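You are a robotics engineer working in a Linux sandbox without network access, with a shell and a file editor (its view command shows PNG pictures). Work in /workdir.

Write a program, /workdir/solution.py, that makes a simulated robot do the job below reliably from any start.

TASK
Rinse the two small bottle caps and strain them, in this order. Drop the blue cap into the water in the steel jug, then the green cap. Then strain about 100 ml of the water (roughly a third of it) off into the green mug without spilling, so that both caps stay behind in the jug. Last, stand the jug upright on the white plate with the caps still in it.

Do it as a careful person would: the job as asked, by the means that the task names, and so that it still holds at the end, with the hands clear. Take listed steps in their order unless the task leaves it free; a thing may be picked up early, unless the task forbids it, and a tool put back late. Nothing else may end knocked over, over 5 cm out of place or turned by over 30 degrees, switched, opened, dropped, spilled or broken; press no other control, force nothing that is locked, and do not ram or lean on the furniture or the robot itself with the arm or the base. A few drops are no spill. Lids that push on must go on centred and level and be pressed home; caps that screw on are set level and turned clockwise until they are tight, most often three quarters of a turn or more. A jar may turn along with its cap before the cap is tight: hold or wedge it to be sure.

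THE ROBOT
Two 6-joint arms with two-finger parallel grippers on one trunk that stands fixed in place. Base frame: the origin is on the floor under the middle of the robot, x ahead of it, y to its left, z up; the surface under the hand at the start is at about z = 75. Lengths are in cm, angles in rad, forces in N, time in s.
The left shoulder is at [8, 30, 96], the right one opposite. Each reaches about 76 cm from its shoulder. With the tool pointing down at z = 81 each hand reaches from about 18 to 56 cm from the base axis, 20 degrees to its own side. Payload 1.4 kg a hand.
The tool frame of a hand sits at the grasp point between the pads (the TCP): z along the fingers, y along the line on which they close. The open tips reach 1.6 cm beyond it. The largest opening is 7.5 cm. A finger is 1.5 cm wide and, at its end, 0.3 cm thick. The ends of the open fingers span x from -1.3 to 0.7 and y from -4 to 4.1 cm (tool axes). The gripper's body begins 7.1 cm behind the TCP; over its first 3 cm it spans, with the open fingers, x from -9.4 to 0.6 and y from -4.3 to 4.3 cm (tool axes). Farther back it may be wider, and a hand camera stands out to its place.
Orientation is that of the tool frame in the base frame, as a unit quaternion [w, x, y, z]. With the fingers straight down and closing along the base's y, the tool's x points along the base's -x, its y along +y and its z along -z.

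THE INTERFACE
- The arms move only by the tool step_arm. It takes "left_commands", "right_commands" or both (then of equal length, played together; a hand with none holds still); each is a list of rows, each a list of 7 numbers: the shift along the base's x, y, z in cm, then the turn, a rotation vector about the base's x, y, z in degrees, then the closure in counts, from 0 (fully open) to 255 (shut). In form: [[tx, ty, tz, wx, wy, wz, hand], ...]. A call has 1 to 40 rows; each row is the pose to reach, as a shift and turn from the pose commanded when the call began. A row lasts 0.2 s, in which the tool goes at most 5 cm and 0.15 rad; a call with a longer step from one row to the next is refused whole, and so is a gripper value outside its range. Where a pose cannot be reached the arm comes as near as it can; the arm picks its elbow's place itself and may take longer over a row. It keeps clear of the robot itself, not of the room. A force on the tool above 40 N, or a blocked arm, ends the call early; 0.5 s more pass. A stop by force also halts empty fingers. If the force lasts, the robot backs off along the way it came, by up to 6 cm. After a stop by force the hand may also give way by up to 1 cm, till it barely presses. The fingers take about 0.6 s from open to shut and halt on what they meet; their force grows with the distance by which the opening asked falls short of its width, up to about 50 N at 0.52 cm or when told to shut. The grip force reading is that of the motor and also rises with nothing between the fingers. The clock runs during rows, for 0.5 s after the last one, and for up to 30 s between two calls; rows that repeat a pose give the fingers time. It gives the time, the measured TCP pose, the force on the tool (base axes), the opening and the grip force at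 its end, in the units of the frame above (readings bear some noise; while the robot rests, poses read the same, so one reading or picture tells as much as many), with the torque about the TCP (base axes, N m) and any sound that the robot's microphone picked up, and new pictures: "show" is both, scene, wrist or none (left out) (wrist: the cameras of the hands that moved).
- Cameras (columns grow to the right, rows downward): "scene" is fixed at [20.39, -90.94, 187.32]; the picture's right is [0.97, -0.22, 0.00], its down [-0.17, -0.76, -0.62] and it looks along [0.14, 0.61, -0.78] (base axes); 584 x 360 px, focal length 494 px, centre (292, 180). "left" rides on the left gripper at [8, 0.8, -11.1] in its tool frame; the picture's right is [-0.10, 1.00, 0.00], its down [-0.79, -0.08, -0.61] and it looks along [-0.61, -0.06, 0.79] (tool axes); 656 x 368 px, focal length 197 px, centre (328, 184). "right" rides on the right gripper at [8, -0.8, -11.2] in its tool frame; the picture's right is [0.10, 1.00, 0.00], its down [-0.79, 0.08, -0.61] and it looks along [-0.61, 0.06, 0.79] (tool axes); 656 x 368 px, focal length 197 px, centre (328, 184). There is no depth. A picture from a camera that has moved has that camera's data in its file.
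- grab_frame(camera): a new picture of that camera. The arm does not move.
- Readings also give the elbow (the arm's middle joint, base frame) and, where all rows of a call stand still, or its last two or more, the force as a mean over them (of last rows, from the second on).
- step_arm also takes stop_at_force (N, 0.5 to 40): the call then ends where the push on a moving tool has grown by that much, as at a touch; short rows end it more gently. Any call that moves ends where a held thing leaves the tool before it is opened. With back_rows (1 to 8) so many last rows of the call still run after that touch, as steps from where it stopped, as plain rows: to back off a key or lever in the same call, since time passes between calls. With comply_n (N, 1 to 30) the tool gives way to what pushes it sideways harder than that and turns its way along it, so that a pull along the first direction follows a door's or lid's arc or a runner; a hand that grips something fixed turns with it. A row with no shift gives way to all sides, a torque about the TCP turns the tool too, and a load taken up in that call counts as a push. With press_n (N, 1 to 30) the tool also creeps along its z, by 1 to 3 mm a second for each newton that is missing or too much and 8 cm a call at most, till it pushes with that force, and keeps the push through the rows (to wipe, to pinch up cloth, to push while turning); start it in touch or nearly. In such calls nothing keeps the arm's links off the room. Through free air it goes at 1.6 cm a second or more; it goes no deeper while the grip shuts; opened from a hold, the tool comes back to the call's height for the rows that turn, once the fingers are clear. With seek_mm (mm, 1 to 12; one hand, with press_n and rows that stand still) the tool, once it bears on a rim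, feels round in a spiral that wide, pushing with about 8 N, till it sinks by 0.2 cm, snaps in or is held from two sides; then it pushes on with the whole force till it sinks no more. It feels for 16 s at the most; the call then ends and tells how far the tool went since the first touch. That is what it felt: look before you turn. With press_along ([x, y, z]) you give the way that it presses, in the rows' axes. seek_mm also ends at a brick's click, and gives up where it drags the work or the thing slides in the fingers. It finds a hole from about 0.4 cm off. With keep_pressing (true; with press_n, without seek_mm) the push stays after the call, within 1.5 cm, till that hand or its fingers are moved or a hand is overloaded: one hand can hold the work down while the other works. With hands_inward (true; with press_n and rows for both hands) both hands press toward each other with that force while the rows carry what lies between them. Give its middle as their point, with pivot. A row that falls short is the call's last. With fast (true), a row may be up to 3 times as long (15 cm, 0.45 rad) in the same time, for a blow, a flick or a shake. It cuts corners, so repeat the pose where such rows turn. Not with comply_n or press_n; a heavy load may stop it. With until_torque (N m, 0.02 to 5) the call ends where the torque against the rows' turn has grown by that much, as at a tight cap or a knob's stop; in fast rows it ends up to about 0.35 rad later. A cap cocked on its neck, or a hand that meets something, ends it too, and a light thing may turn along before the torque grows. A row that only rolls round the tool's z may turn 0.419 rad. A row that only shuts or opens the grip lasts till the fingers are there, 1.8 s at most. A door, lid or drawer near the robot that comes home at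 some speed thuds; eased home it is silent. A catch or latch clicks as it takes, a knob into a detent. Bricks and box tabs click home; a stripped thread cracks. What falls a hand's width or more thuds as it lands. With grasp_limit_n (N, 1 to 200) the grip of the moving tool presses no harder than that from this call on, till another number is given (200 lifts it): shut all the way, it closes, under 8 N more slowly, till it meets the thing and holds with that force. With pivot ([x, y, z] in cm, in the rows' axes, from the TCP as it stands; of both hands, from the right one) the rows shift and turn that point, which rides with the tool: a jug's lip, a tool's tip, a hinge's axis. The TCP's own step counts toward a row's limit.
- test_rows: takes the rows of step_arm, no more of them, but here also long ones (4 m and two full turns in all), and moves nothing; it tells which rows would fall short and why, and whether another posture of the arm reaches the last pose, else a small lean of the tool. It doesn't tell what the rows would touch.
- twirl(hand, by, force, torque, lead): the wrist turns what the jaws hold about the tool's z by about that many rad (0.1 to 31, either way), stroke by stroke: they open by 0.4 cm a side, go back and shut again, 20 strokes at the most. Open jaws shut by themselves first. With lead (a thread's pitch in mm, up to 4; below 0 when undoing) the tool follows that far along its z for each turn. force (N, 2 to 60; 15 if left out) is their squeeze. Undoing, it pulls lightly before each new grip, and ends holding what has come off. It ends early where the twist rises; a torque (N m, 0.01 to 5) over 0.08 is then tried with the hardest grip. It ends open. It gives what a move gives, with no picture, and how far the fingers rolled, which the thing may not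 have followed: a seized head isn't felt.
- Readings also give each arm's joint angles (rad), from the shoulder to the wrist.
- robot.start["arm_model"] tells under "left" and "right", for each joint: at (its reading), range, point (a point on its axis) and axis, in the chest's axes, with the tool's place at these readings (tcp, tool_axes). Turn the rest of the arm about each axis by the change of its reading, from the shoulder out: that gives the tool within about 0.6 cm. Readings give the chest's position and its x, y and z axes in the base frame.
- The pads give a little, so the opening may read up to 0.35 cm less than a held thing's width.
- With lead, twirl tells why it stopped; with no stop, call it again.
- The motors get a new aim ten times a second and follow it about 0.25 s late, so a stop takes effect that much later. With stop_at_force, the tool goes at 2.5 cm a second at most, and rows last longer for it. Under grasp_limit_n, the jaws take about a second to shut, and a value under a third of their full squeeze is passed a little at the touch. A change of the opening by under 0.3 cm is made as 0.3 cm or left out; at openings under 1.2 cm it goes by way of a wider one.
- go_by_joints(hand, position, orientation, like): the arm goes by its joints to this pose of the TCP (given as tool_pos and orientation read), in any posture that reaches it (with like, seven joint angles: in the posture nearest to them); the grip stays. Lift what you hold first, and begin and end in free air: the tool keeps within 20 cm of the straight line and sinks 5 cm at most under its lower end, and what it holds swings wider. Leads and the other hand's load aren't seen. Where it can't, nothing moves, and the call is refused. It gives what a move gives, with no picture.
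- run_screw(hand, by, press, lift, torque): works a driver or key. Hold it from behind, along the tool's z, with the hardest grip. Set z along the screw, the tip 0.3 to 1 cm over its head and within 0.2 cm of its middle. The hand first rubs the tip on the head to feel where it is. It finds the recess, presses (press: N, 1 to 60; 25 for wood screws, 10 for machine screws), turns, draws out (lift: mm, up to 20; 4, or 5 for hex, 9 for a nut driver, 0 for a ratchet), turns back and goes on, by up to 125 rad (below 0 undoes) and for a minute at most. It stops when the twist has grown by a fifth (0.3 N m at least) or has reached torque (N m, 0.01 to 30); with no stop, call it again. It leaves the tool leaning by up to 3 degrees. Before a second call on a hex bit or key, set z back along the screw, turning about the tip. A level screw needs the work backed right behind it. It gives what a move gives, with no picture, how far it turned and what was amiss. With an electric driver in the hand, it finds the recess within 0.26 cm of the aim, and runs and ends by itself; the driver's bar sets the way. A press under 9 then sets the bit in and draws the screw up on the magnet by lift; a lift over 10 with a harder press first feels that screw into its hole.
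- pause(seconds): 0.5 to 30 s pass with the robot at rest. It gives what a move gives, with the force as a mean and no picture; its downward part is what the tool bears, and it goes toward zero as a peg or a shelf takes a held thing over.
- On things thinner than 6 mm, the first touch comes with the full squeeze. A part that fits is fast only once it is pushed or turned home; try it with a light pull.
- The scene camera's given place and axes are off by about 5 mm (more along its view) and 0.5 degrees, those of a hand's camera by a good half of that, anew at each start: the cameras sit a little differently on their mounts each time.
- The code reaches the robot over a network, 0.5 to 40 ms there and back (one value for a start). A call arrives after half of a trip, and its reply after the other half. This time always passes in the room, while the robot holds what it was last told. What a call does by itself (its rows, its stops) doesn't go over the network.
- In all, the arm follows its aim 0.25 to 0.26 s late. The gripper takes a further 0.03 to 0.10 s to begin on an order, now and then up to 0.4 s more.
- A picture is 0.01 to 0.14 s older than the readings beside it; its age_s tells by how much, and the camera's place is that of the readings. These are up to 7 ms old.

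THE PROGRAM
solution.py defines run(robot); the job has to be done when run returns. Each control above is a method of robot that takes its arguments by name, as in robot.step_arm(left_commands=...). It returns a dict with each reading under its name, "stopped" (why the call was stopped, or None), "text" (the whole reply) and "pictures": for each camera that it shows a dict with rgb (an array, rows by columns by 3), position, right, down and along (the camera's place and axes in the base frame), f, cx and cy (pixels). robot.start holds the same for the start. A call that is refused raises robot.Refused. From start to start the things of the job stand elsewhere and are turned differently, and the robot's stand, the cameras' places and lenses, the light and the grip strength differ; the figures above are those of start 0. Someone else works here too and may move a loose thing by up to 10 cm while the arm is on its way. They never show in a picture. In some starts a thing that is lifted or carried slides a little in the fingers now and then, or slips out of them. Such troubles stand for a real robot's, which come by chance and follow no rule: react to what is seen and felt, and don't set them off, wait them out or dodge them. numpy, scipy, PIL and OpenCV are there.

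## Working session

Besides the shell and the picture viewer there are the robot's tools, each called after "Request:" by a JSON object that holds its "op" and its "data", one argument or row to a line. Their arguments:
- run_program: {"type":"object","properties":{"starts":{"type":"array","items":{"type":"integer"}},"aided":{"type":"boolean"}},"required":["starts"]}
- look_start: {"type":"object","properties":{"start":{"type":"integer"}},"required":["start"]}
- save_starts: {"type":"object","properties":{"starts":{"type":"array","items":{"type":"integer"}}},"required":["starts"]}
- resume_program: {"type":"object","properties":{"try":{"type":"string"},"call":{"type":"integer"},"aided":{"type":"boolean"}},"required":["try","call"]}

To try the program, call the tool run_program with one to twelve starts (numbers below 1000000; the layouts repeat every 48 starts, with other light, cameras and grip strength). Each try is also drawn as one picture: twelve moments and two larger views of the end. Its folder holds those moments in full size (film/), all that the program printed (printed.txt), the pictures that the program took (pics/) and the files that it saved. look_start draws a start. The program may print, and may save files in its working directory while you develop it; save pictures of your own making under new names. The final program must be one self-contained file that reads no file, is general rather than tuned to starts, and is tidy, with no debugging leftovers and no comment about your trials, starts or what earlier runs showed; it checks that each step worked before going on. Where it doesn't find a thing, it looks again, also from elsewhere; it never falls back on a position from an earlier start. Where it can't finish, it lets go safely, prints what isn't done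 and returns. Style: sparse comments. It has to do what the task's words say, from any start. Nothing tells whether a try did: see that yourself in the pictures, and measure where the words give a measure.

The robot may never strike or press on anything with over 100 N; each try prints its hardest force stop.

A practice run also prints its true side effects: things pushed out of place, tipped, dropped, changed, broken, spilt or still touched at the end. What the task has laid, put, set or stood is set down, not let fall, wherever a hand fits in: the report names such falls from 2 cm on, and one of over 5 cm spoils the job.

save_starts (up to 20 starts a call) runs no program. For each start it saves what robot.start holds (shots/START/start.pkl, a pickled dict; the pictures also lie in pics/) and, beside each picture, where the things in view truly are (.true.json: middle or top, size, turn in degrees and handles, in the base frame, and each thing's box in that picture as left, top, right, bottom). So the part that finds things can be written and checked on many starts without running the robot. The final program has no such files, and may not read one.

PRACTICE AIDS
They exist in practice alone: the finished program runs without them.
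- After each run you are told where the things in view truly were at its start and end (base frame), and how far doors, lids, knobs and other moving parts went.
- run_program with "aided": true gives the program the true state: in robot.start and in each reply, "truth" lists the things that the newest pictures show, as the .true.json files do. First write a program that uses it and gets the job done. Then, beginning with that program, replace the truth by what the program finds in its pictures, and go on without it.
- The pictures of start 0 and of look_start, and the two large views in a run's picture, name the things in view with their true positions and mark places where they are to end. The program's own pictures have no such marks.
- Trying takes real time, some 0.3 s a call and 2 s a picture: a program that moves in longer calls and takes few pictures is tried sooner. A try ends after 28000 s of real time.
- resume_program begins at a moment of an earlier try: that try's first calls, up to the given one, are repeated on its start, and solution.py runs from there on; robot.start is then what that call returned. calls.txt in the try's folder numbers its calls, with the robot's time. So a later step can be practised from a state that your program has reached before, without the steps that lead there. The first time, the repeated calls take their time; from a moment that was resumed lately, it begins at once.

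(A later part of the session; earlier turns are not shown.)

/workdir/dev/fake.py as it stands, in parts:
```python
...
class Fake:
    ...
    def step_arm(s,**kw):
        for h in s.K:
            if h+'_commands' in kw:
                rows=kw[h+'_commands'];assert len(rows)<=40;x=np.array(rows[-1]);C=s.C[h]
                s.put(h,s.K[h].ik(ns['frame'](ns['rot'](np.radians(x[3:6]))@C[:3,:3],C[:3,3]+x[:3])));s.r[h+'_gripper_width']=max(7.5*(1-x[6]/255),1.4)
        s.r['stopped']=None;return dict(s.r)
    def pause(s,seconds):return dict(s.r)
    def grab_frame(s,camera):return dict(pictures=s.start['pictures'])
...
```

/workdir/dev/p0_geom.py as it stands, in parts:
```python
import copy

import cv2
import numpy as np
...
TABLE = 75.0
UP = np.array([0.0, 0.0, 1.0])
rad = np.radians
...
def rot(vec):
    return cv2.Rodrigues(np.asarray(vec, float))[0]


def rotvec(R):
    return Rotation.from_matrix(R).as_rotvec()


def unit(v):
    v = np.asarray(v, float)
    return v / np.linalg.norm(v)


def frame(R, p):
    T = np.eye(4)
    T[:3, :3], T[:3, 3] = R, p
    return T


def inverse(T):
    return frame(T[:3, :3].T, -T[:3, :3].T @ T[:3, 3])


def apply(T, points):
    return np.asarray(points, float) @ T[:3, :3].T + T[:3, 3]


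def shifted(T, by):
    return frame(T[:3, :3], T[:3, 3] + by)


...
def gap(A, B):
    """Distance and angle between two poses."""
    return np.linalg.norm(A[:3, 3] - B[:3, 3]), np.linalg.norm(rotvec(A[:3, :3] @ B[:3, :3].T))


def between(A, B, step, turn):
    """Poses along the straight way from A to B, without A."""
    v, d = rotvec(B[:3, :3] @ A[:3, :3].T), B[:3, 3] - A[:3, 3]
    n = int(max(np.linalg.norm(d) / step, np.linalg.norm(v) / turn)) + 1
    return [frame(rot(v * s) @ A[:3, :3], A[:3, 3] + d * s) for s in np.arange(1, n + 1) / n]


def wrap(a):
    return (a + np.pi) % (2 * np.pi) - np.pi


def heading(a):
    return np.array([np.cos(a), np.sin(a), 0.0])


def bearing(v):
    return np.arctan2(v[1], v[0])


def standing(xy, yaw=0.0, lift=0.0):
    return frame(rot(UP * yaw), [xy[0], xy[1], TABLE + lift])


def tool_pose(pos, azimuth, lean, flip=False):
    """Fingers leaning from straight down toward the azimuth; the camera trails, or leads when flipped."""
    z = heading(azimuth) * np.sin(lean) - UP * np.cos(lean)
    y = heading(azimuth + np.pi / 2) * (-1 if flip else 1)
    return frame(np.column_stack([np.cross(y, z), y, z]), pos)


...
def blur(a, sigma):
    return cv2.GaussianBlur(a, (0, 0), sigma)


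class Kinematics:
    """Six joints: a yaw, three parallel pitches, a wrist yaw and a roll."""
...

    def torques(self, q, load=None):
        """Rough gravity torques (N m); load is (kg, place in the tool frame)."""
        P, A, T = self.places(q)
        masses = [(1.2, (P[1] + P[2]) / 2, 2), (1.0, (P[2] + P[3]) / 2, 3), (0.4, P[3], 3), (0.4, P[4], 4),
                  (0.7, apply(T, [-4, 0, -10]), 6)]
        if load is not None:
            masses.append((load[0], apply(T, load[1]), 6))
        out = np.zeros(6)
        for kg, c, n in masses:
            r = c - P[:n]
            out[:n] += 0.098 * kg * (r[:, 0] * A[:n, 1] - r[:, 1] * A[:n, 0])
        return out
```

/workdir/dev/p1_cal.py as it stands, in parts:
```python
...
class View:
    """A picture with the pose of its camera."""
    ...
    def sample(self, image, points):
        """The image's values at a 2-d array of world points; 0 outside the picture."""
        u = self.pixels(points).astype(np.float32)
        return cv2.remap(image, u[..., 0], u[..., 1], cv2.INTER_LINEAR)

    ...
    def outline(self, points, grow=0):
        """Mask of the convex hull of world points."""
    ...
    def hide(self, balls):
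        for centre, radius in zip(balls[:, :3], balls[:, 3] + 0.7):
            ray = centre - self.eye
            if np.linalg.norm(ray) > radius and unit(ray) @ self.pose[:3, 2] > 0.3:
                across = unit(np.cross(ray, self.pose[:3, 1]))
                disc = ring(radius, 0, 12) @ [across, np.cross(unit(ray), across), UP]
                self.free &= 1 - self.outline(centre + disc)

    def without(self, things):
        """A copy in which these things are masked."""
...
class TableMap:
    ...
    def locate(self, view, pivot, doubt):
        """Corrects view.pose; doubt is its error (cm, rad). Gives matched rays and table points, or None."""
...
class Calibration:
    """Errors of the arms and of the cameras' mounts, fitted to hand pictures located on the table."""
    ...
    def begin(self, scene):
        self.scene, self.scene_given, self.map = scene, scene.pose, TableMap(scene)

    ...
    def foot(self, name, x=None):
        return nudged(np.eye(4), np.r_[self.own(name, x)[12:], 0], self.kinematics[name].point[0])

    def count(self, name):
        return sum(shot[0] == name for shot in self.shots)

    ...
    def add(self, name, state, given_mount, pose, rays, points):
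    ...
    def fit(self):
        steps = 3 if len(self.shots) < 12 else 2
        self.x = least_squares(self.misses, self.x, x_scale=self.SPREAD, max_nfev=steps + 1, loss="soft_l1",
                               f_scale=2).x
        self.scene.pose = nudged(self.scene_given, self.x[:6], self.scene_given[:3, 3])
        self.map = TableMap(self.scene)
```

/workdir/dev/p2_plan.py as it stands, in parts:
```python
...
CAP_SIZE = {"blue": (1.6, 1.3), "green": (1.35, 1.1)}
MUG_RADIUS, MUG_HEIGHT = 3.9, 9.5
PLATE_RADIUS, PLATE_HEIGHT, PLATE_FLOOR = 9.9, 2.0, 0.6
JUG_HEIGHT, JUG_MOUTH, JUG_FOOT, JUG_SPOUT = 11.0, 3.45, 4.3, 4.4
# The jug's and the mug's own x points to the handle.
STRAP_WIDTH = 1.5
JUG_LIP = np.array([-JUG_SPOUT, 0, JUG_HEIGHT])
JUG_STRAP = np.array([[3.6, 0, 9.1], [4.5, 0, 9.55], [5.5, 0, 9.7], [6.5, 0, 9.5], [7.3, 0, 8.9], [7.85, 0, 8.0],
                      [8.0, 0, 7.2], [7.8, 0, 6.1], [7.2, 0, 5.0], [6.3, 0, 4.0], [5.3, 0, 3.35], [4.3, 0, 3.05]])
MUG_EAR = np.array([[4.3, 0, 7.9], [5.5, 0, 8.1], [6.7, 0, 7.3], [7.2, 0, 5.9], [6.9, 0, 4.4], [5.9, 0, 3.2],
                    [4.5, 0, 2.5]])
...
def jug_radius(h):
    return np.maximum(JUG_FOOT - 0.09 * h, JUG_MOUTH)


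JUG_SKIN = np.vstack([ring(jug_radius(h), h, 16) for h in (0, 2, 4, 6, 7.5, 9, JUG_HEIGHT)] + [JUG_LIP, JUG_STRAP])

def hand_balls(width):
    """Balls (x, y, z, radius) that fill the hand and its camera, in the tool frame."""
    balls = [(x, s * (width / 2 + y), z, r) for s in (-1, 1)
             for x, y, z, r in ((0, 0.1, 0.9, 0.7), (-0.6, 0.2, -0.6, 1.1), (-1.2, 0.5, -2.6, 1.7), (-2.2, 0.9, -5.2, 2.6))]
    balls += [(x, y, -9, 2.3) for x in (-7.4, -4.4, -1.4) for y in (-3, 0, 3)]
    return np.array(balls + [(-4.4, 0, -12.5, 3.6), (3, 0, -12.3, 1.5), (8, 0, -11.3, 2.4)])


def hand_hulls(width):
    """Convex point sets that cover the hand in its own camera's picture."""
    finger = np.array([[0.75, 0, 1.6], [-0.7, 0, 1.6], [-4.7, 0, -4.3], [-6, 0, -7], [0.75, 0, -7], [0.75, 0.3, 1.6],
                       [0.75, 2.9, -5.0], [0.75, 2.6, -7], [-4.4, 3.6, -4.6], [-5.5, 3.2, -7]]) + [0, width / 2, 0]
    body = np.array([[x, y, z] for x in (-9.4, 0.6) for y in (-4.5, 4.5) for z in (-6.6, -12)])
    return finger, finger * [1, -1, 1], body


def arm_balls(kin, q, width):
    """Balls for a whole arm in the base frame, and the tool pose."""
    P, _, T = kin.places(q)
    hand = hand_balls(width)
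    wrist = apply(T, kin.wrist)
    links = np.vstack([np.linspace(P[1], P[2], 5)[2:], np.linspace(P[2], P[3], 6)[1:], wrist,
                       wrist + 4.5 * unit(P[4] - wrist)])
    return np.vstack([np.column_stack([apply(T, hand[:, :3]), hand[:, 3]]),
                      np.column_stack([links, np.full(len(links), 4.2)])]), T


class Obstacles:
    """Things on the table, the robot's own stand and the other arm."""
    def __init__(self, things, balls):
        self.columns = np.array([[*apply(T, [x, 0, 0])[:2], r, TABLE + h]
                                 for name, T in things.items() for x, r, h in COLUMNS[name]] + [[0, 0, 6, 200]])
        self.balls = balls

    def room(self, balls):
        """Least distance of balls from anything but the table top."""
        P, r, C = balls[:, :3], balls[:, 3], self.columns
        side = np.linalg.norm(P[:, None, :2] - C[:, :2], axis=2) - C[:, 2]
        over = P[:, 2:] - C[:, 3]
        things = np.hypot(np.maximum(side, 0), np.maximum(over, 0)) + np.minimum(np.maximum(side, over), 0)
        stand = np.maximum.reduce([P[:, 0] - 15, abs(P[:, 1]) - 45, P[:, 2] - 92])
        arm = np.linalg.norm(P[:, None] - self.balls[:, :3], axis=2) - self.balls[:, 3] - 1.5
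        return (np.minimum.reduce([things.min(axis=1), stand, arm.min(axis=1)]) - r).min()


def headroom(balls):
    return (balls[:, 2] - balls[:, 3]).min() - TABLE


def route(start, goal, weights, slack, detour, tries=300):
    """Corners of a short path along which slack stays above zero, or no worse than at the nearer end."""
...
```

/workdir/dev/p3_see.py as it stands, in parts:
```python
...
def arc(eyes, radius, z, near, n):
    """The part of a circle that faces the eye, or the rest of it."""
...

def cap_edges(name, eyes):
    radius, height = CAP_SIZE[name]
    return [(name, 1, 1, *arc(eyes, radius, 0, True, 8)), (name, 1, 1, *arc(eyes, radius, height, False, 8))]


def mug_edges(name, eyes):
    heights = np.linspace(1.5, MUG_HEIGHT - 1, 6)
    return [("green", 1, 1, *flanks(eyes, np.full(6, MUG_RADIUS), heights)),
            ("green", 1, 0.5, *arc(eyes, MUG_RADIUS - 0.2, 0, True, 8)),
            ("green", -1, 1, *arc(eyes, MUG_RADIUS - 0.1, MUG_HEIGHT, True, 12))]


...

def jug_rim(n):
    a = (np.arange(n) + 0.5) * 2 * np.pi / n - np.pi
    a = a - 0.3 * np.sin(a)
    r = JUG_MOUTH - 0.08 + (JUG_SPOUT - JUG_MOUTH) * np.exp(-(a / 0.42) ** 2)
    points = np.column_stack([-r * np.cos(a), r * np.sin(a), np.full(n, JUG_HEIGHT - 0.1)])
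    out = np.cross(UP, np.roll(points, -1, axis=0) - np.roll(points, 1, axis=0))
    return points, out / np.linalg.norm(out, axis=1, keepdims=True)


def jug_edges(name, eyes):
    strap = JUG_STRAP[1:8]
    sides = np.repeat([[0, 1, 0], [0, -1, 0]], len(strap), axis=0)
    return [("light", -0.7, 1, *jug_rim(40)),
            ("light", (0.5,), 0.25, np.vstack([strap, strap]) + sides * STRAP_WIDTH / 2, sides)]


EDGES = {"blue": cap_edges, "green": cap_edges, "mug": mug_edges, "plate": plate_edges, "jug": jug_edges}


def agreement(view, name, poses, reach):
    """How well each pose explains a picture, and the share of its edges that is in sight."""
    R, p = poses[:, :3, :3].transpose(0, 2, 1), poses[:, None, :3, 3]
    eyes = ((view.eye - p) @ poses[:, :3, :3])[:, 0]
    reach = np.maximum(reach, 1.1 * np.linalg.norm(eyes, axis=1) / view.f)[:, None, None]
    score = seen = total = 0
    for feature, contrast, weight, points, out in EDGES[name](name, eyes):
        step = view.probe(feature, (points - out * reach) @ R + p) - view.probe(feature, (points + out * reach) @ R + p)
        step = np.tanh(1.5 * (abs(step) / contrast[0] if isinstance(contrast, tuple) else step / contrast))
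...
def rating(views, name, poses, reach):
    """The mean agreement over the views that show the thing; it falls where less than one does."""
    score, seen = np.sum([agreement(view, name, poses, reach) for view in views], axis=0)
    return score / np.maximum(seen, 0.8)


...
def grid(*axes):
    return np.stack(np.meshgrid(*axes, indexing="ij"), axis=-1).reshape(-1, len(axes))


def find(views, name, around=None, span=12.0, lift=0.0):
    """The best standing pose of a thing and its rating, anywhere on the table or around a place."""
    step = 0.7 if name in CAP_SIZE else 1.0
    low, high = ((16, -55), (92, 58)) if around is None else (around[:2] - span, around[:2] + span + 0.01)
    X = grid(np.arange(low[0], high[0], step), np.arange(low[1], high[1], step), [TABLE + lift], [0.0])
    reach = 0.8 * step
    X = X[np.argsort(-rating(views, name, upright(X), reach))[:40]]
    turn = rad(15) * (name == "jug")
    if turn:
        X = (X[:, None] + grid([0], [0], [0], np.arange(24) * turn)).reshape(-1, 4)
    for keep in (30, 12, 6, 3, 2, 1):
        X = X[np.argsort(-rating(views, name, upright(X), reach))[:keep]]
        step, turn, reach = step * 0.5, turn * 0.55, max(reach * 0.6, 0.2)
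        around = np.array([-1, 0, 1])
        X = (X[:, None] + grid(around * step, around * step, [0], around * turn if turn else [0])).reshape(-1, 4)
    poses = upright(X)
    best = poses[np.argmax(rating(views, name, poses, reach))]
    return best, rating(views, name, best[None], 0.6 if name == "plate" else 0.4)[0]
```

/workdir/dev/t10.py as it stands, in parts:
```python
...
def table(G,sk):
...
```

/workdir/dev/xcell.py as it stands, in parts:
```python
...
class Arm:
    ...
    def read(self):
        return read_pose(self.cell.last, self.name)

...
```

View /workdir/dev/v.png

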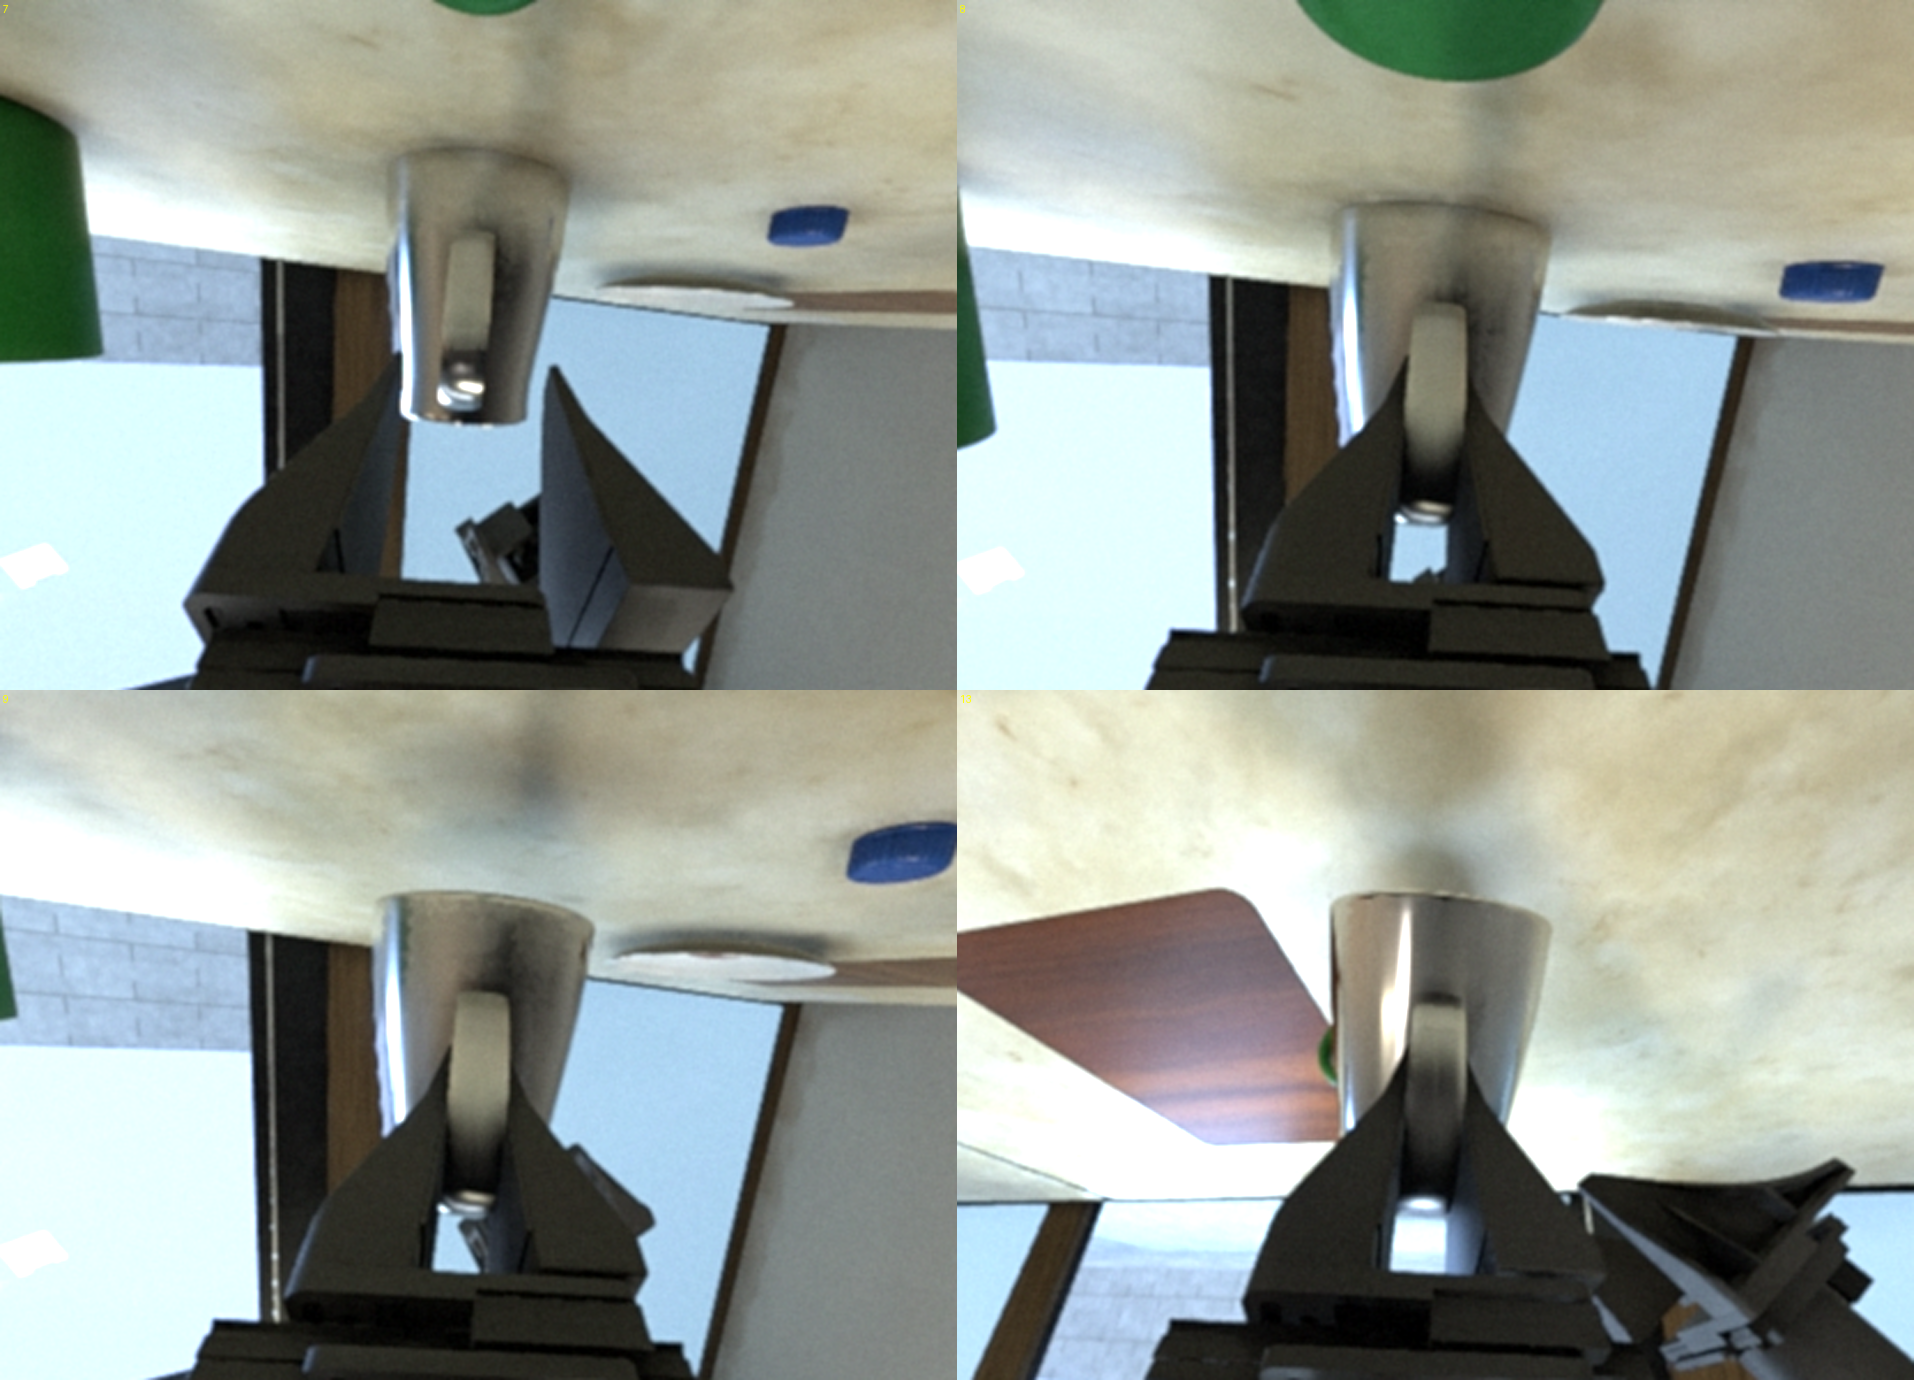

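```bash
cd /workdir; mkdir -p dev/old; cp dev/p*.py dev/xdev.py dev/old/
python3 - <<'E'
import re
def sub(f,a,b):
    s=open(f).read();assert s.count(a)==1,(f,a,s.count(a));open(f,'w').write(s.replace(a,b))
f='dev/p0_geom.py'
sub(f,'import copy\n','import copy\nfrom collections import namedtuple\n')
sub(f,'''def tool_pose(pos, azimuth, lean, flip=False):
    """Fingers leaning from straight down toward the azimuth; the camera trails, or leads when flipped."""
    z = heading(azimuth) * np.sin(lean) - UP * np.cos(lean)
    y = heading(azimuth + np.pi / 2) * (-1 if flip else 1)
    return frame(np.column_stack([np.cross(y, z), y, z]), pos)
''','''def tool_pose(pos, azimuth, lean):
    """Fingers leaning from straight down toward the azimuth, with the camera trailing."""
    z = heading(azimuth) * np.sin(lean) - UP * np.cos(lean)
    y = heading(azimuth + np.pi / 2)
    return frame(np.column_stack([np.cross(y, z), y, z]), pos)


def tips_at(pos, azimuth, lean):
    T = tool_pose(pos, azimuth, lean)
    return shifted(T, -1.6 * T[:3, 2])
''')
sub(f,'''    def torques(self, q, load=None):
        """Rough gravity torques (N m); load is (kg, place in the tool frame)."""
        P, A, T = self.places(q)
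        masses = [(1.2, (P[1] + P[2]) / 2, 2), (1.0, (P[2] + P[3]) / 2, 3), (0.4, P[3], 3), (0.4, P[4], 4),
                  (0.7, apply(T, [-4, 0, -10]), 6)]
        if load is not None:
            masses.append((load[0], apply(T, load[1]), 6))
''','''    def torques(self, q, load=0.0, load_at=(0, 0, 0)):
        """Rough gravity torques (N m), with a load (kg) at a place in the tool frame."""
        P, A, T = self.places(q)
        masses = [(1.2, (P[1] + P[2]) / 2, 2), (1.0, (P[2] + P[3]) / 2, 3), (0.4, P[3], 3), (0.4, P[4], 4),
                  (0.7, apply(T, [-4, 0, -10]), 6), (load, apply(T, load_at), 6)]
''')
f='dev/p2_plan.py'
sub(f,'r, TABLE + h]','r, T[2, 3] + h]')
sub(f,'''def hand_balls(width):''','''def jug_rim(n):
    """Points on the rim and their outward directions."""
    a = (np.arange(n) + 0.5) * 2 * np.pi / n - np.pi
    a = a - 0.3 * np.sin(a)
    r = JUG_MOUTH - 0.08 + (JUG_SPOUT - JUG_MOUTH) * np.exp(-(a / 0.42) ** 2)
    points = np.column_stack([-r * np.cos(a), r * np.sin(a), np.full(n, JUG_HEIGHT - 0.1)])
    out = np.cross(UP, np.roll(points, -1, axis=0) - np.roll(points, 1, axis=0))
    return points, out / np.linalg.norm(out, axis=1, keepdims=True)


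JUG_RIM = jug_rim(180)[0]


def water_below(up, height):
    """Millilitres in the jug under the plane up . p = height, given in the jug's frame."""
    z = np.arange(JUG_FLOOR + 0.025, JUG_HEIGHT, 0.05)
    r = jug_radius(z) - JUG_WALL
    s = np.clip((height - up[2] * z) / (np.hypot(up[0], up[1]) + 1e-4) / r, -1, 1)
    return 0.05 * np.sum(r * r * (np.arccos(-s) + s * np.sqrt(1 - s * s)))


def water_kept(J):
    """What the jug can hold in this pose."""
    return water_below(J[2, :3], (JUG_RIM @ J[2, :3]).min())


def hand_balls(width):''')
sub(f,'''# The jug's and the mug's own x''','''JUG_WALL, JUG_FLOOR, JUG_KG = 0.1, 0.3, 0.18
# The jug's and the mug's own x''')
f='dev/p3_see.py'
s=open(f).read()
a=s.index('def jug_rim(n):');b=s.index('def jug_edges')
s=s[:a]+s[b:]
s=s.replace('''            ("green", -1, 1, *arc(eyes, MUG_RADIUS - 0.1, MUG_HEIGHT, True, 12))]''','''            ("green", -1, 1, *arc(eyes, MUG_RADIUS - 0.1, MUG_HEIGHT, True, 12)),
            ("green", 1, 0.4, *both_sides(MUG_EAR[1:6], EAR_WIDTH))]''')
s=s.replace('''def cap_edges(''','''def both_sides(points, width):
    sides = np.repeat([[0, 1, 0], [0, -1, 0]], len(points), axis=0)
    return np.vstack([points, points]) + sides * width / 2, sides


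def cap_edges(''')
s=s.replace('''    strap = JUG_STRAP[1:8]
    sides = np.repeat([[0, 1, 0], [0, -1, 0]], len(strap), axis=0)
    return [("light", -0.7, 1, *jug_rim(40)),
            ("light", (0.5,), 0.25, np.vstack([strap, strap]) + sides * STRAP_WIDTH / 2, sides)]''','''    return [("light", -0.7, 1, *jug_rim(40)), ("light", (0.5,), 0.25, *both_sides(JUG_STRAP[1:8], STRAP_WIDTH))]''')
s=s.replace('turn = rad(15) * (name == "jug")','turn = rad(15) * (name in ("jug", "mug"))')
s+='''

def find_held(views, J, pinch):
    """The pose of a jug that may have slid from J between fingers that meet at pinch, and its rating."""
    doubt = np.array([0.6, 0.2, 0.6, rad(6)])

    def poses(X):
        slides = np.tile(np.eye(4), (len(X), 1, 1))
        slides[:, :3, :3] = R = Rotation.from_rotvec(X[:, 3:] * [0, 1, 0]).as_matrix()
        slides[:, :3, 3] = pinch - R @ pinch + X[:, :3]
        return J @ slides

    shifts, around = np.arange(-2, 2.1, 0.5), np.array([-1, 0, 1])
    X = grid(shifts, [0], shifts, rad(np.arange(-24, 25, 3)))
    steps, reach = np.array([0.4, 0.2, 0.4, rad(2.5)]), 0.5
    for keep in (20, 10, 5, 3, 2, 1, 1):
        merit = rating(views, "jug", poses(X), reach) - 0.005 * np.log1p((X / doubt) ** 2).sum(axis=1)
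        best = X[np.argsort(-merit)[:keep]]
        X = (best[:, None] + grid(*np.outer(steps, around))).reshape(-1, 4)
        steps, reach = steps * 0.6, max(reach * 0.7, 0.2)
    return poses(best)[0], rating(views, "jug", poses(best), 0.4)[0]


def through_mouth(view, J, points, margin):
    """Whether points inside the jug, given in its frame, can be seen through its mouth."""
    eye = apply(inverse(J), view.eye)
    at_rim = points + (eye - points) * (JUG_HEIGHT - points[..., 2:]) / (eye[2] - points[..., 2:])
    return np.hypot(at_rim[..., 0], at_rim[..., 1]) < JUG_MOUTH - margin


def water_level(view, J):
    """Height of the line on the jug's far wall below which it is paler and bluer, and how plain that line is."""
    heights = np.arange(2.0, 9.3, 0.05)
    a = bearing(apply(inverse(J), view.eye)) + np.pi + np.linspace(-1.2, 1.2, 49)
    r = jug_radius(heights)[:, None] - JUG_WALL
    x, y = r * np.cos(a), r * np.sin(a)
    wall = np.dstack([x, y, heights[:, None] - x * J[2, 0] - y * J[2, 1]])
    tone = view.sample(np.log(view.rgb + 8) @ np.float32([-0.5, 0, 1.5]), apply(J, wall))
    seen = through_mouth(view, J, wall, 0.4) & (view.sample(view.free, apply(J, wall)) > 0)
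    rise = 6
    seen = seen[:-2 * rise] & seen[2 * rise:]
    steps = np.tanh((tone[:-2 * rise] - tone[2 * rise:]) / 0.4) * seen
    scores = blur((steps.sum(axis=1) / np.maximum(seen.sum(axis=1), 16))[:, None], 2.5)[:, 0]
    return heights[rise + np.argmax(scores)], scores.max()


def shows_inside(view, J, name):
    """Square centimetres of a cap's colour that are seen through the jug's mouth."""
    points = grid(np.arange(-4, 4, 0.15), np.arange(-4, 4, 0.15), [1.5])[None]
    seen = through_mouth(view, J, points, 0.3)
    r, g, b = cv2.split(view.sample(np.log(blur(view.rgb, 1.0) + 8), apply(J, points)))
    hue = (b - (r + g) / 2 if name == "blue" else g - (r + b) / 2)[seen]
    return 0.15 ** 2 * np.sum(hue > np.median(hue) + 0.1) if seen.any() else 0.0
'''
open(f,'w').write(s)
sub('dev/p2_plan.py','STRAP_WIDTH = 1.5','STRAP_WIDTH, EAR_WIDTH = 1.5, 1.4')
E
cat > dev/p4_arm.py <<'E'


# ---------------------------------------------------------------- arms

class Trouble(Exception):
    """A step that did not work."""


class Arm:
    """Moves in calibrated poses; joint angles are always those that the motors read."""
    WEIGHTS = np.array([45, 45, 35, 22, 17, 10])
    # How far the joints yield (rad per N m) to the arm's own weight and to a load.
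    SAG = np.array([0, 0, 0, 0.006, 0.006, 0])
    GIVE = np.array([0.0125, 0.0125, 0.0125, 0.1, 0.1, 0.1])

    def __init__(self, cell, name):
        self.cell, self.name, self.kin, self.cal = cell, name, cell.kinematics[name], cell.calibration
        self.side = 1 if name == "left" else -1
        self.friction = rad([0.2, 0.55, 0.28, 0.2, 0.3, 0.3])
        self.ways = np.zeros(6)
        self.closure = 0
        self.load, self.load_at = 0.0, np.zeros(3)
        self.rest = tool_pose(self.polar(28, rad(-50), 100), self.side * rad(50), 0)
        w, x, y, z = self.reading("orientation")
        tool = frame(Rotation.from_quat([x, y, z, w]).as_matrix(), self.reading("tool_pos"))
        self.given_mount = inverse(tool) @ View(cell.last["pictures"][name]).pose

    def reading(self, what):
        return self.cell.last[f"{self.name}_{what}"]

    @property
    def other(self):
        return self.cell.arms["right" if self.name == "left" else "left"]

    @property
    def q(self):
        return np.array(self.reading("joint angles"))[Kinematics.JOINTS]

    @property
    def width(self):
        return self.reading("gripper_width")

    @property
    def mount(self):
        return self.cal.mount(self.name, self.given_mount)

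    @property
    def pose(self):
        return self.fk(self.q, self.ways)

    def torques(self, q):
        return self.kin.torques(q, self.load, self.load_at)

    def bias(self, q, ways=0):
        return self.cal.bias(self.name, self.torques(q), ways)

    def fk(self, q, ways=0):
        return self.cal.foot(self.name) @ self.kin.fk(q + self.bias(q, ways))

    def ik(self, T, ways=0):
        q = self.kin.ik(inverse(self.cal.foot(self.name)) @ T)
        return None if q is None else q - self.bias(q, ways)

    def balls(self, q, width=None):
        balls = arm_balls(self.kin, q + self.bias(q), self.width if width is None else width)
        return np.column_stack([apply(self.cal.foot(self.name), balls[:, :3]), balls[:, 3]])

    def polar(self, radius, inward, z):
        return self.kin.base + heading(-self.side * inward) * radius + UP * z

    def distance(self, point):
        return np.linalg.norm((point - self.kin.base)[:2])

    def outward(self, point):
        return bearing(point - self.kin.base)

    def step(self, rows, **options):
        self.cell.last = self.cell.robot.step_arm(**{self.name + "_commands": rows}, **options)
        return self.cell.last["stopped"]

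    def aim(self, q, ways, load):
        """The pose to command so that friction and weight leave the joints at q."""
        own = self.kin.torques(q)
        extra = self.kin.torques(q, load, self.load_at) - own
        return self.kin.fk(q + self.friction * ways + self.SAG * own + self.GIVE * extra)

    def follow(self, path, load=None):
        """Goes through a list of joint angles, one a row, while what it bears changes to load."""
        q, ways = self.q, self.ways
        aims = [self.aim(q, ways, self.load)]
        loads = np.linspace(self.load, self.load if load is None else load, len(path) + 1)[1:]
        for goal, kg in zip(path, loads):
            q, ways = goal, np.clip(ways + (goal - q) / 0.002, -1, 1)
            aims += between(aims[-1], self.aim(q, ways, kg), 4.8, 0.145)
        aims.append(aims[-1])
        reversal, self.ways, self.load = ways - self.ways, ways, loads[-1]
        for i in range(0, len(aims) - 1, 40):
            R, p = aims[i][:3, :3], aims[i][:3, 3]
            stopped = self.step([[*(T[:3, 3] - p).tolist(), *np.degrees(rotvec(T[:3, :3] @ R.T)).tolist(), self.closure]
                                 for T in aims[i + 1:i + 41]])
            if stopped:
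                raise Trouble(f"the {self.name} arm was stopped: {stopped}")
        if not self.closure:
            self.friction = np.clip(self.friction + 0.06 * reversal * np.clip(q - self.q, -0.01, 0.01), 0, 0.02)

    def through(self, poses, load=None):
        path = [self.q]
        for T in poses:
            q = self.ik(T, self.ways)
            if q is None or self.kin.margin(q) < -0.01:
                raise Trouble(f"the {self.name} arm cannot reach that far")
            path += list(np.linspace(path[-1], q, int(abs(q - path[-1]).max() / 0.15) + 2)[1:])
        self.follow(path[1:], load)

    def line(self, T, step=2.5, turn=0.1, load=None):
        self.through(between(self.pose, T, step, turn), load)

    def settle(self, T, tolerance=0.15):
        for _ in range(3):
            distance, angle = gap(self.pose, T)
            if distance < tolerance and angle < tolerance / 15:
                break
            self.line(T, 0.8, 0.04)

    def slack(self, q, obstacles, keep, floor, width=None):
        """Above zero where the arm stays clear of things by keep, of the table by floor, and of its joint stops."""
        if q is None:
            return -9.0
        margin = 30 * (self.kin.margin(q) - 0.04)
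        if margin < -1:
            return margin
        balls = self.balls(q, width)
        low = headroom(balls) - floor
        return min(obstacles.room(balls) - keep, margin, low if low < 0 else 3.0)

    def strain(self, poses, obstacles, width):
        """A cost for close work at these poses: it grows as the room shrinks, and is infinite where there is none."""
        least = 3.0
        for T in poses:
            least = min(least, self.slack(self.ik(T), obstacles, 0.8, 0.0, width))
            if least < 0:
                return np.inf
        return (3 - least) ** 2

    def travel(self, T, keep=4.0):
        """Goes to a pose by a free path."""
        obstacles = self.cell.obstacles(self)
        start, goal = self.q, self.ik(T)

        def slack(q):
            return self.slack(q, obstacles, keep, keep)

        def detour(dice):
            return (start + (goal - start) * dice.uniform() + dice.normal(size=6) * [0.25, 0.3, 0.3, 0.4, 0.3, 0.3]
                    + [0, -0.2, -0.1, -0.1, 0, 0])

        corners = goal is not None and route(start, goal, self.WEIGHTS, slack, detour)
        if not corners:
            raise Trouble(f"no free path for the {self.name} arm")
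        path = []
        for a, b in zip(corners, corners[1:]):
            rows = max(abs(b - a)[[0, 4, 5]].sum() + abs((b - a)[1:4].sum()), abs(b - a) @ self.WEIGHTS / 35) / 0.12
            path += list(np.linspace(a, b, int(rows) + 2)[1:])
        self.follow(path)

    def park(self):
        if gap(self.pose, self.rest)[0] > 4:
            self.travel(self.rest)

    def jaws(self, width, force=200):
        self.closure = int(round(255 * np.clip(1 - width / 7.5, 0, 1)))
        self.step([[0] * 6 + [self.closure]] * 3, grasp_limit_n=force)

    def look(self, learn=False):
        """A hand picture; with learn, the table in it also refines the calibration."""
        view = View(self.cell.robot.grab_frame(camera=self.name)["pictures"][self.name])
        tool = self.pose
        view.pose = tool @ self.mount
        view.hide(self.other.balls(self.other.q))
        for hull in hand_hulls(self.width):
            view.free &= 1 - view.outline(apply(tool, hull), 5)
        if learn:
            bare = view.without(self.cell.things)
            found = self.cal.map.locate(bare, tool[:3, 3], self.cal.doubt(self.name))
            if found:
                self.cal.add(self.name, (self.q, self.torques(self.q), self.ways), self.given_mount, bare.pose, *found)
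                self.cal.fit()
                view.pose = self.pose @ self.mount
        return view

    def vantage(self, target, distance, slant):
        """A tool pose from which the camera sees the target, with the slant of its view in a range; or None."""
        dice, obstacles = np.random.default_rng(len(self.cell.visits)), self.cell.obstacles(self)
        hand, here, options = inverse(self.mount), self.q, []
        for _ in range(2500):
            tilt, farther = dice.uniform(*slant), dice.uniform(1, 1.6)
            back = heading(dice.uniform(-np.pi, np.pi)) * np.sin(tilt) + UP * np.cos(tilt)
            ray = unit([dice.uniform(-0.8, 0.8), dice.uniform(-0.52, -0.42), 1])
            R = rot(back * dice.uniform(-np.pi, np.pi)) @ rot(unit(np.cross(ray, -back)) * np.arccos(-ray @ back))
            eye = target + back * distance * farther
            T = frame(R, eye) @ hand
            q = self.ik(T)
            if q is not None and self.kin.margin(q) > 0.08:
                stale = sum(np.linalg.norm(eye - old) < 8 for old in self.cell.visits)
                cost = np.linalg.norm((q - here) * self.WEIGHTS) + 60 * abs(ray[0]) + 100 * farther + 60 * stale
                options.append((cost, q, eye, T))
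        for _, q, eye, T in sorted(options, key=lambda option: option[0]):
            sight = np.column_stack([np.linspace(eye, target, 12)[:-2], np.linspace(0, 2, 10)])
            if self.slack(q, obstacles, 3.5, 8) > 0 and obstacles.from_arm(sight).min() > 0:
                return T
        return None
E
python3 - <<'E'
def sub(f,a,b):
    s=open(f).read();assert s.count(a)==1,(f,a,s.count(a));open(f,'w').write(s.replace(a,b))
f='/workdir/dev/p2_plan.py'
sub(f,'"""Balls for a whole arm in the base frame, and the tool pose."""','"""Balls for a whole arm, in the base frame."""')
sub(f,'np.full(len(links), 4.2)])]), T','np.full(len(links), 4.2)])])')
sub(f,'''        arm = np.linalg.norm(P[:, None] - self.balls[:, :3], axis=2) - self.balls[:, 3] - 1.5
        return (np.minimum.reduce([things.min(axis=1), stand, arm.min(axis=1)]) - r).min()
''','''        return min((np.minimum(things.min(axis=1), stand) - r).min(), self.from_arm(balls).min() - 1.5)

    def from_arm(self, balls):
        return np.linalg.norm(balls[:, None, :3] - self.balls[:, :3], axis=2) - self.balls[:, 3] - balls[:, 3:]
''')
E
cat > dev/p5_cell.py <<'E'


# ---------------------------------------------------------------- the workplace

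class Cell:
    """The robot, its calibration and what is known about the things on the table."""
    # Radius, inward angle, height, azimuth from the radius and lean of the poses that calibrate an arm.
    ROUND = [(42, -5, 94, 80, 25), (44, 30, 94, -90, -15), (50, 10, 100, -30, 25), (48, 40, 94, 70, 25),
             (44, 50, 96, 100, -15), (34, 15, 94, 100, -15), (34, 30, 94, -10, 25), (34, 5, 94, -100, -15)]
    SWEEP = [(40, 0), (58, 25), (58, -22), (36, -30), (36, 30), (66, 0), (26, 0), (52, 45), (52, -45)]
    SURE = {"blue": 0.35, "green": 0.35, "mug": 0.2, "plate": 0.4, "jug": 0.5}
    HEIGHT = {"blue": 1, "green": 1, "mug": 6, "plate": 1, "jug": 9}

    def __init__(self, robot):
        self.robot, self.last = robot, robot.start
        chest = np.array(robot.start["chest position"])
        self.kinematics = {name: Kinematics(robot.start["arm_model"][name], chest) for name in ("left", "right")}
        self.calibration = Calibration(self.kinematics)
        self.arms = {name: Arm(self, name) for name in self.kinematics}
        self.things = {}
        self.visits = []

    def place(self, name):
        return self.things[name][:3, 3]

    def obstacles(self, arm, skip=(), alone=False):
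        """What is in an arm's way; alone counts on the other arm being parked."""
        things = {name: T for name, T in self.things.items() if name not in skip}
        other = arm.other
        return Obstacles(things, other.balls(other.ik(other.rest) if alone else other.q))

    def scene(self):
        view = View(self.robot.grab_frame(camera="scene")["pictures"]["scene"])
        if self.calibration.scene is not None:
            view.pose = self.calibration.scene.pose
        for arm in self.arms.values():
            view.hide(arm.balls(arm.q))
        return view

    def calibrate(self):
        for arm in self.arms.values():
            arm.line(shifted(arm.pose, UP * 11))
        for arm in self.arms.values():
            arm.park()
        scene = self.scene()
        scene.rgb = (scene.rgb + self.scene().rgb) / 2
        self.calibration.begin(scene)
        for name in EDGES:
            self.spot(name, [scene])
        for arm in self.arms.values():
            for radius, inward, z, azimuth, lean in self.ROUND:
                arm.travel(tool_pose(arm.polar(radius, rad(inward), z), -arm.side * rad(inward + azimuth), rad(lean)))
                arm.look(learn=True)
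            arm.park()
        for name in list(self.things):
            self.spot(name, [scene])

    def spot(self, name, views, anywhere=False):
        """Notes where the pictures show a thing; False if they do not."""
        tall = {other: T for other, T in self.things.items() if other != name and other in ("jug", "mug")}
        views = [view.without(tall) for view in views]
        known = name in self.things
        T, score = find(views, name, self.place(name) if known else None)
        if score < self.SURE[name] and known and anywhere:
            T, score = find(views, name)
        if score > self.SURE[name]:
            self.things[name] = T
        return score > self.SURE[name]

    def moved(self, name, views):
        """Whether a thing has left its place, or None if the pictures do not show it. Only a new place is noted."""
        before = self.things[name]
        if not self.spot(name, views):
            return None
        distance, angle = gap(before, self.things[name])
        if distance > 1 or name == "jug" and angle > rad(15):
            return True
        self.things[name] = before
        return False

    def glance(self, skip=()):
        """Keeps track of things that have been moved."""
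        scene = self.scene()
        for name in list(self.things):
            if name not in skip:
                self.moved(name, [scene])
        return scene

    def peek(self, arm, target, distance=20.0, slant=(20, 40)):
        """A picture of a point from a place that has not been tried in vain, or None."""
        T = arm.vantage(target, distance, rad(slant))
        if T is None:
            return None
        arm.travel(T)
        view = arm.look(learn=True)
        self.visits.append(view.eye)
        return view

    def study(self, name, busy=None, slant=(20, 40)):
        """Takes a close look at a thing with a hand that is not busy, and searches the table if need be."""
        self.visits = []
        hints = 2 * (name in self.things)
        sweep = list(self.SWEEP)
        for _ in range(16):
            if not hints and not sweep:
                break
            target = self.place(name) + UP * self.HEIGHT[name] if hints else np.array([*sweep.pop(0), TABLE + 4])
            arm = busy.other if busy else min(self.arms.values(), key=lambda arm: arm.distance(target))
            if not busy:
                arm.other.park()
            view = self.peek(arm, target, 20.0 if hints else 28.0, slant) or self.peek(arm, target, 28.0, (0, 55))
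            if view and self.spot(name, [view], anywhere=True):
                if np.linalg.norm((self.place(name) - target)[:2]) < 5:
                    return view
                hints = 1
            elif hints == 2 and self.spot(name, [self.scene()], anywhere=True) or hints:
                hints -= 1
        raise Trouble(f"cannot find the {name}")
E
cat > dev/p6_caps.py <<'E'


# ---------------------------------------------------------------- the caps

def cheapest(options, complaint):
    """The option whose first item, its cost, is least."""
    best = min(options, key=lambda option: option[0], default=[np.inf])
    if not np.isfinite(best[0]):
        raise Trouble(complaint)
    return best


class Cap:
    OPENING, FORCE = 5.5, 14

    def __init__(self, cell, name):
        self.cell, self.name = cell, name
        self.diameter = 2 * CAP_SIZE[name][0]
        self.arm = self.picked_at = None

    def held(self):
        return self.arm is not None and self.arm.closure == 255 and self.arm.width > 0.8

    def drop_options(self, arm):
        """Tool poses with the fingertips just inside the jug's mouth."""
        mouth = self.cell.place("jug") + UP * (JUG_HEIGHT - 0.3)
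        obstacles = self.cell.obstacles(arm, ("jug", self.name), alone=True)
        for lean in rad([5, 20, 35, 45]):
            T = tips_at(mouth, arm.outward(mouth), lean)
            yield 3 * lean + arm.strain([T, shifted(T, UP * 6)], obstacles, 4.0), T

    def grasp_options(self):
        centre = self.cell.place(self.name)
        for arm in self.cell.arms.values():
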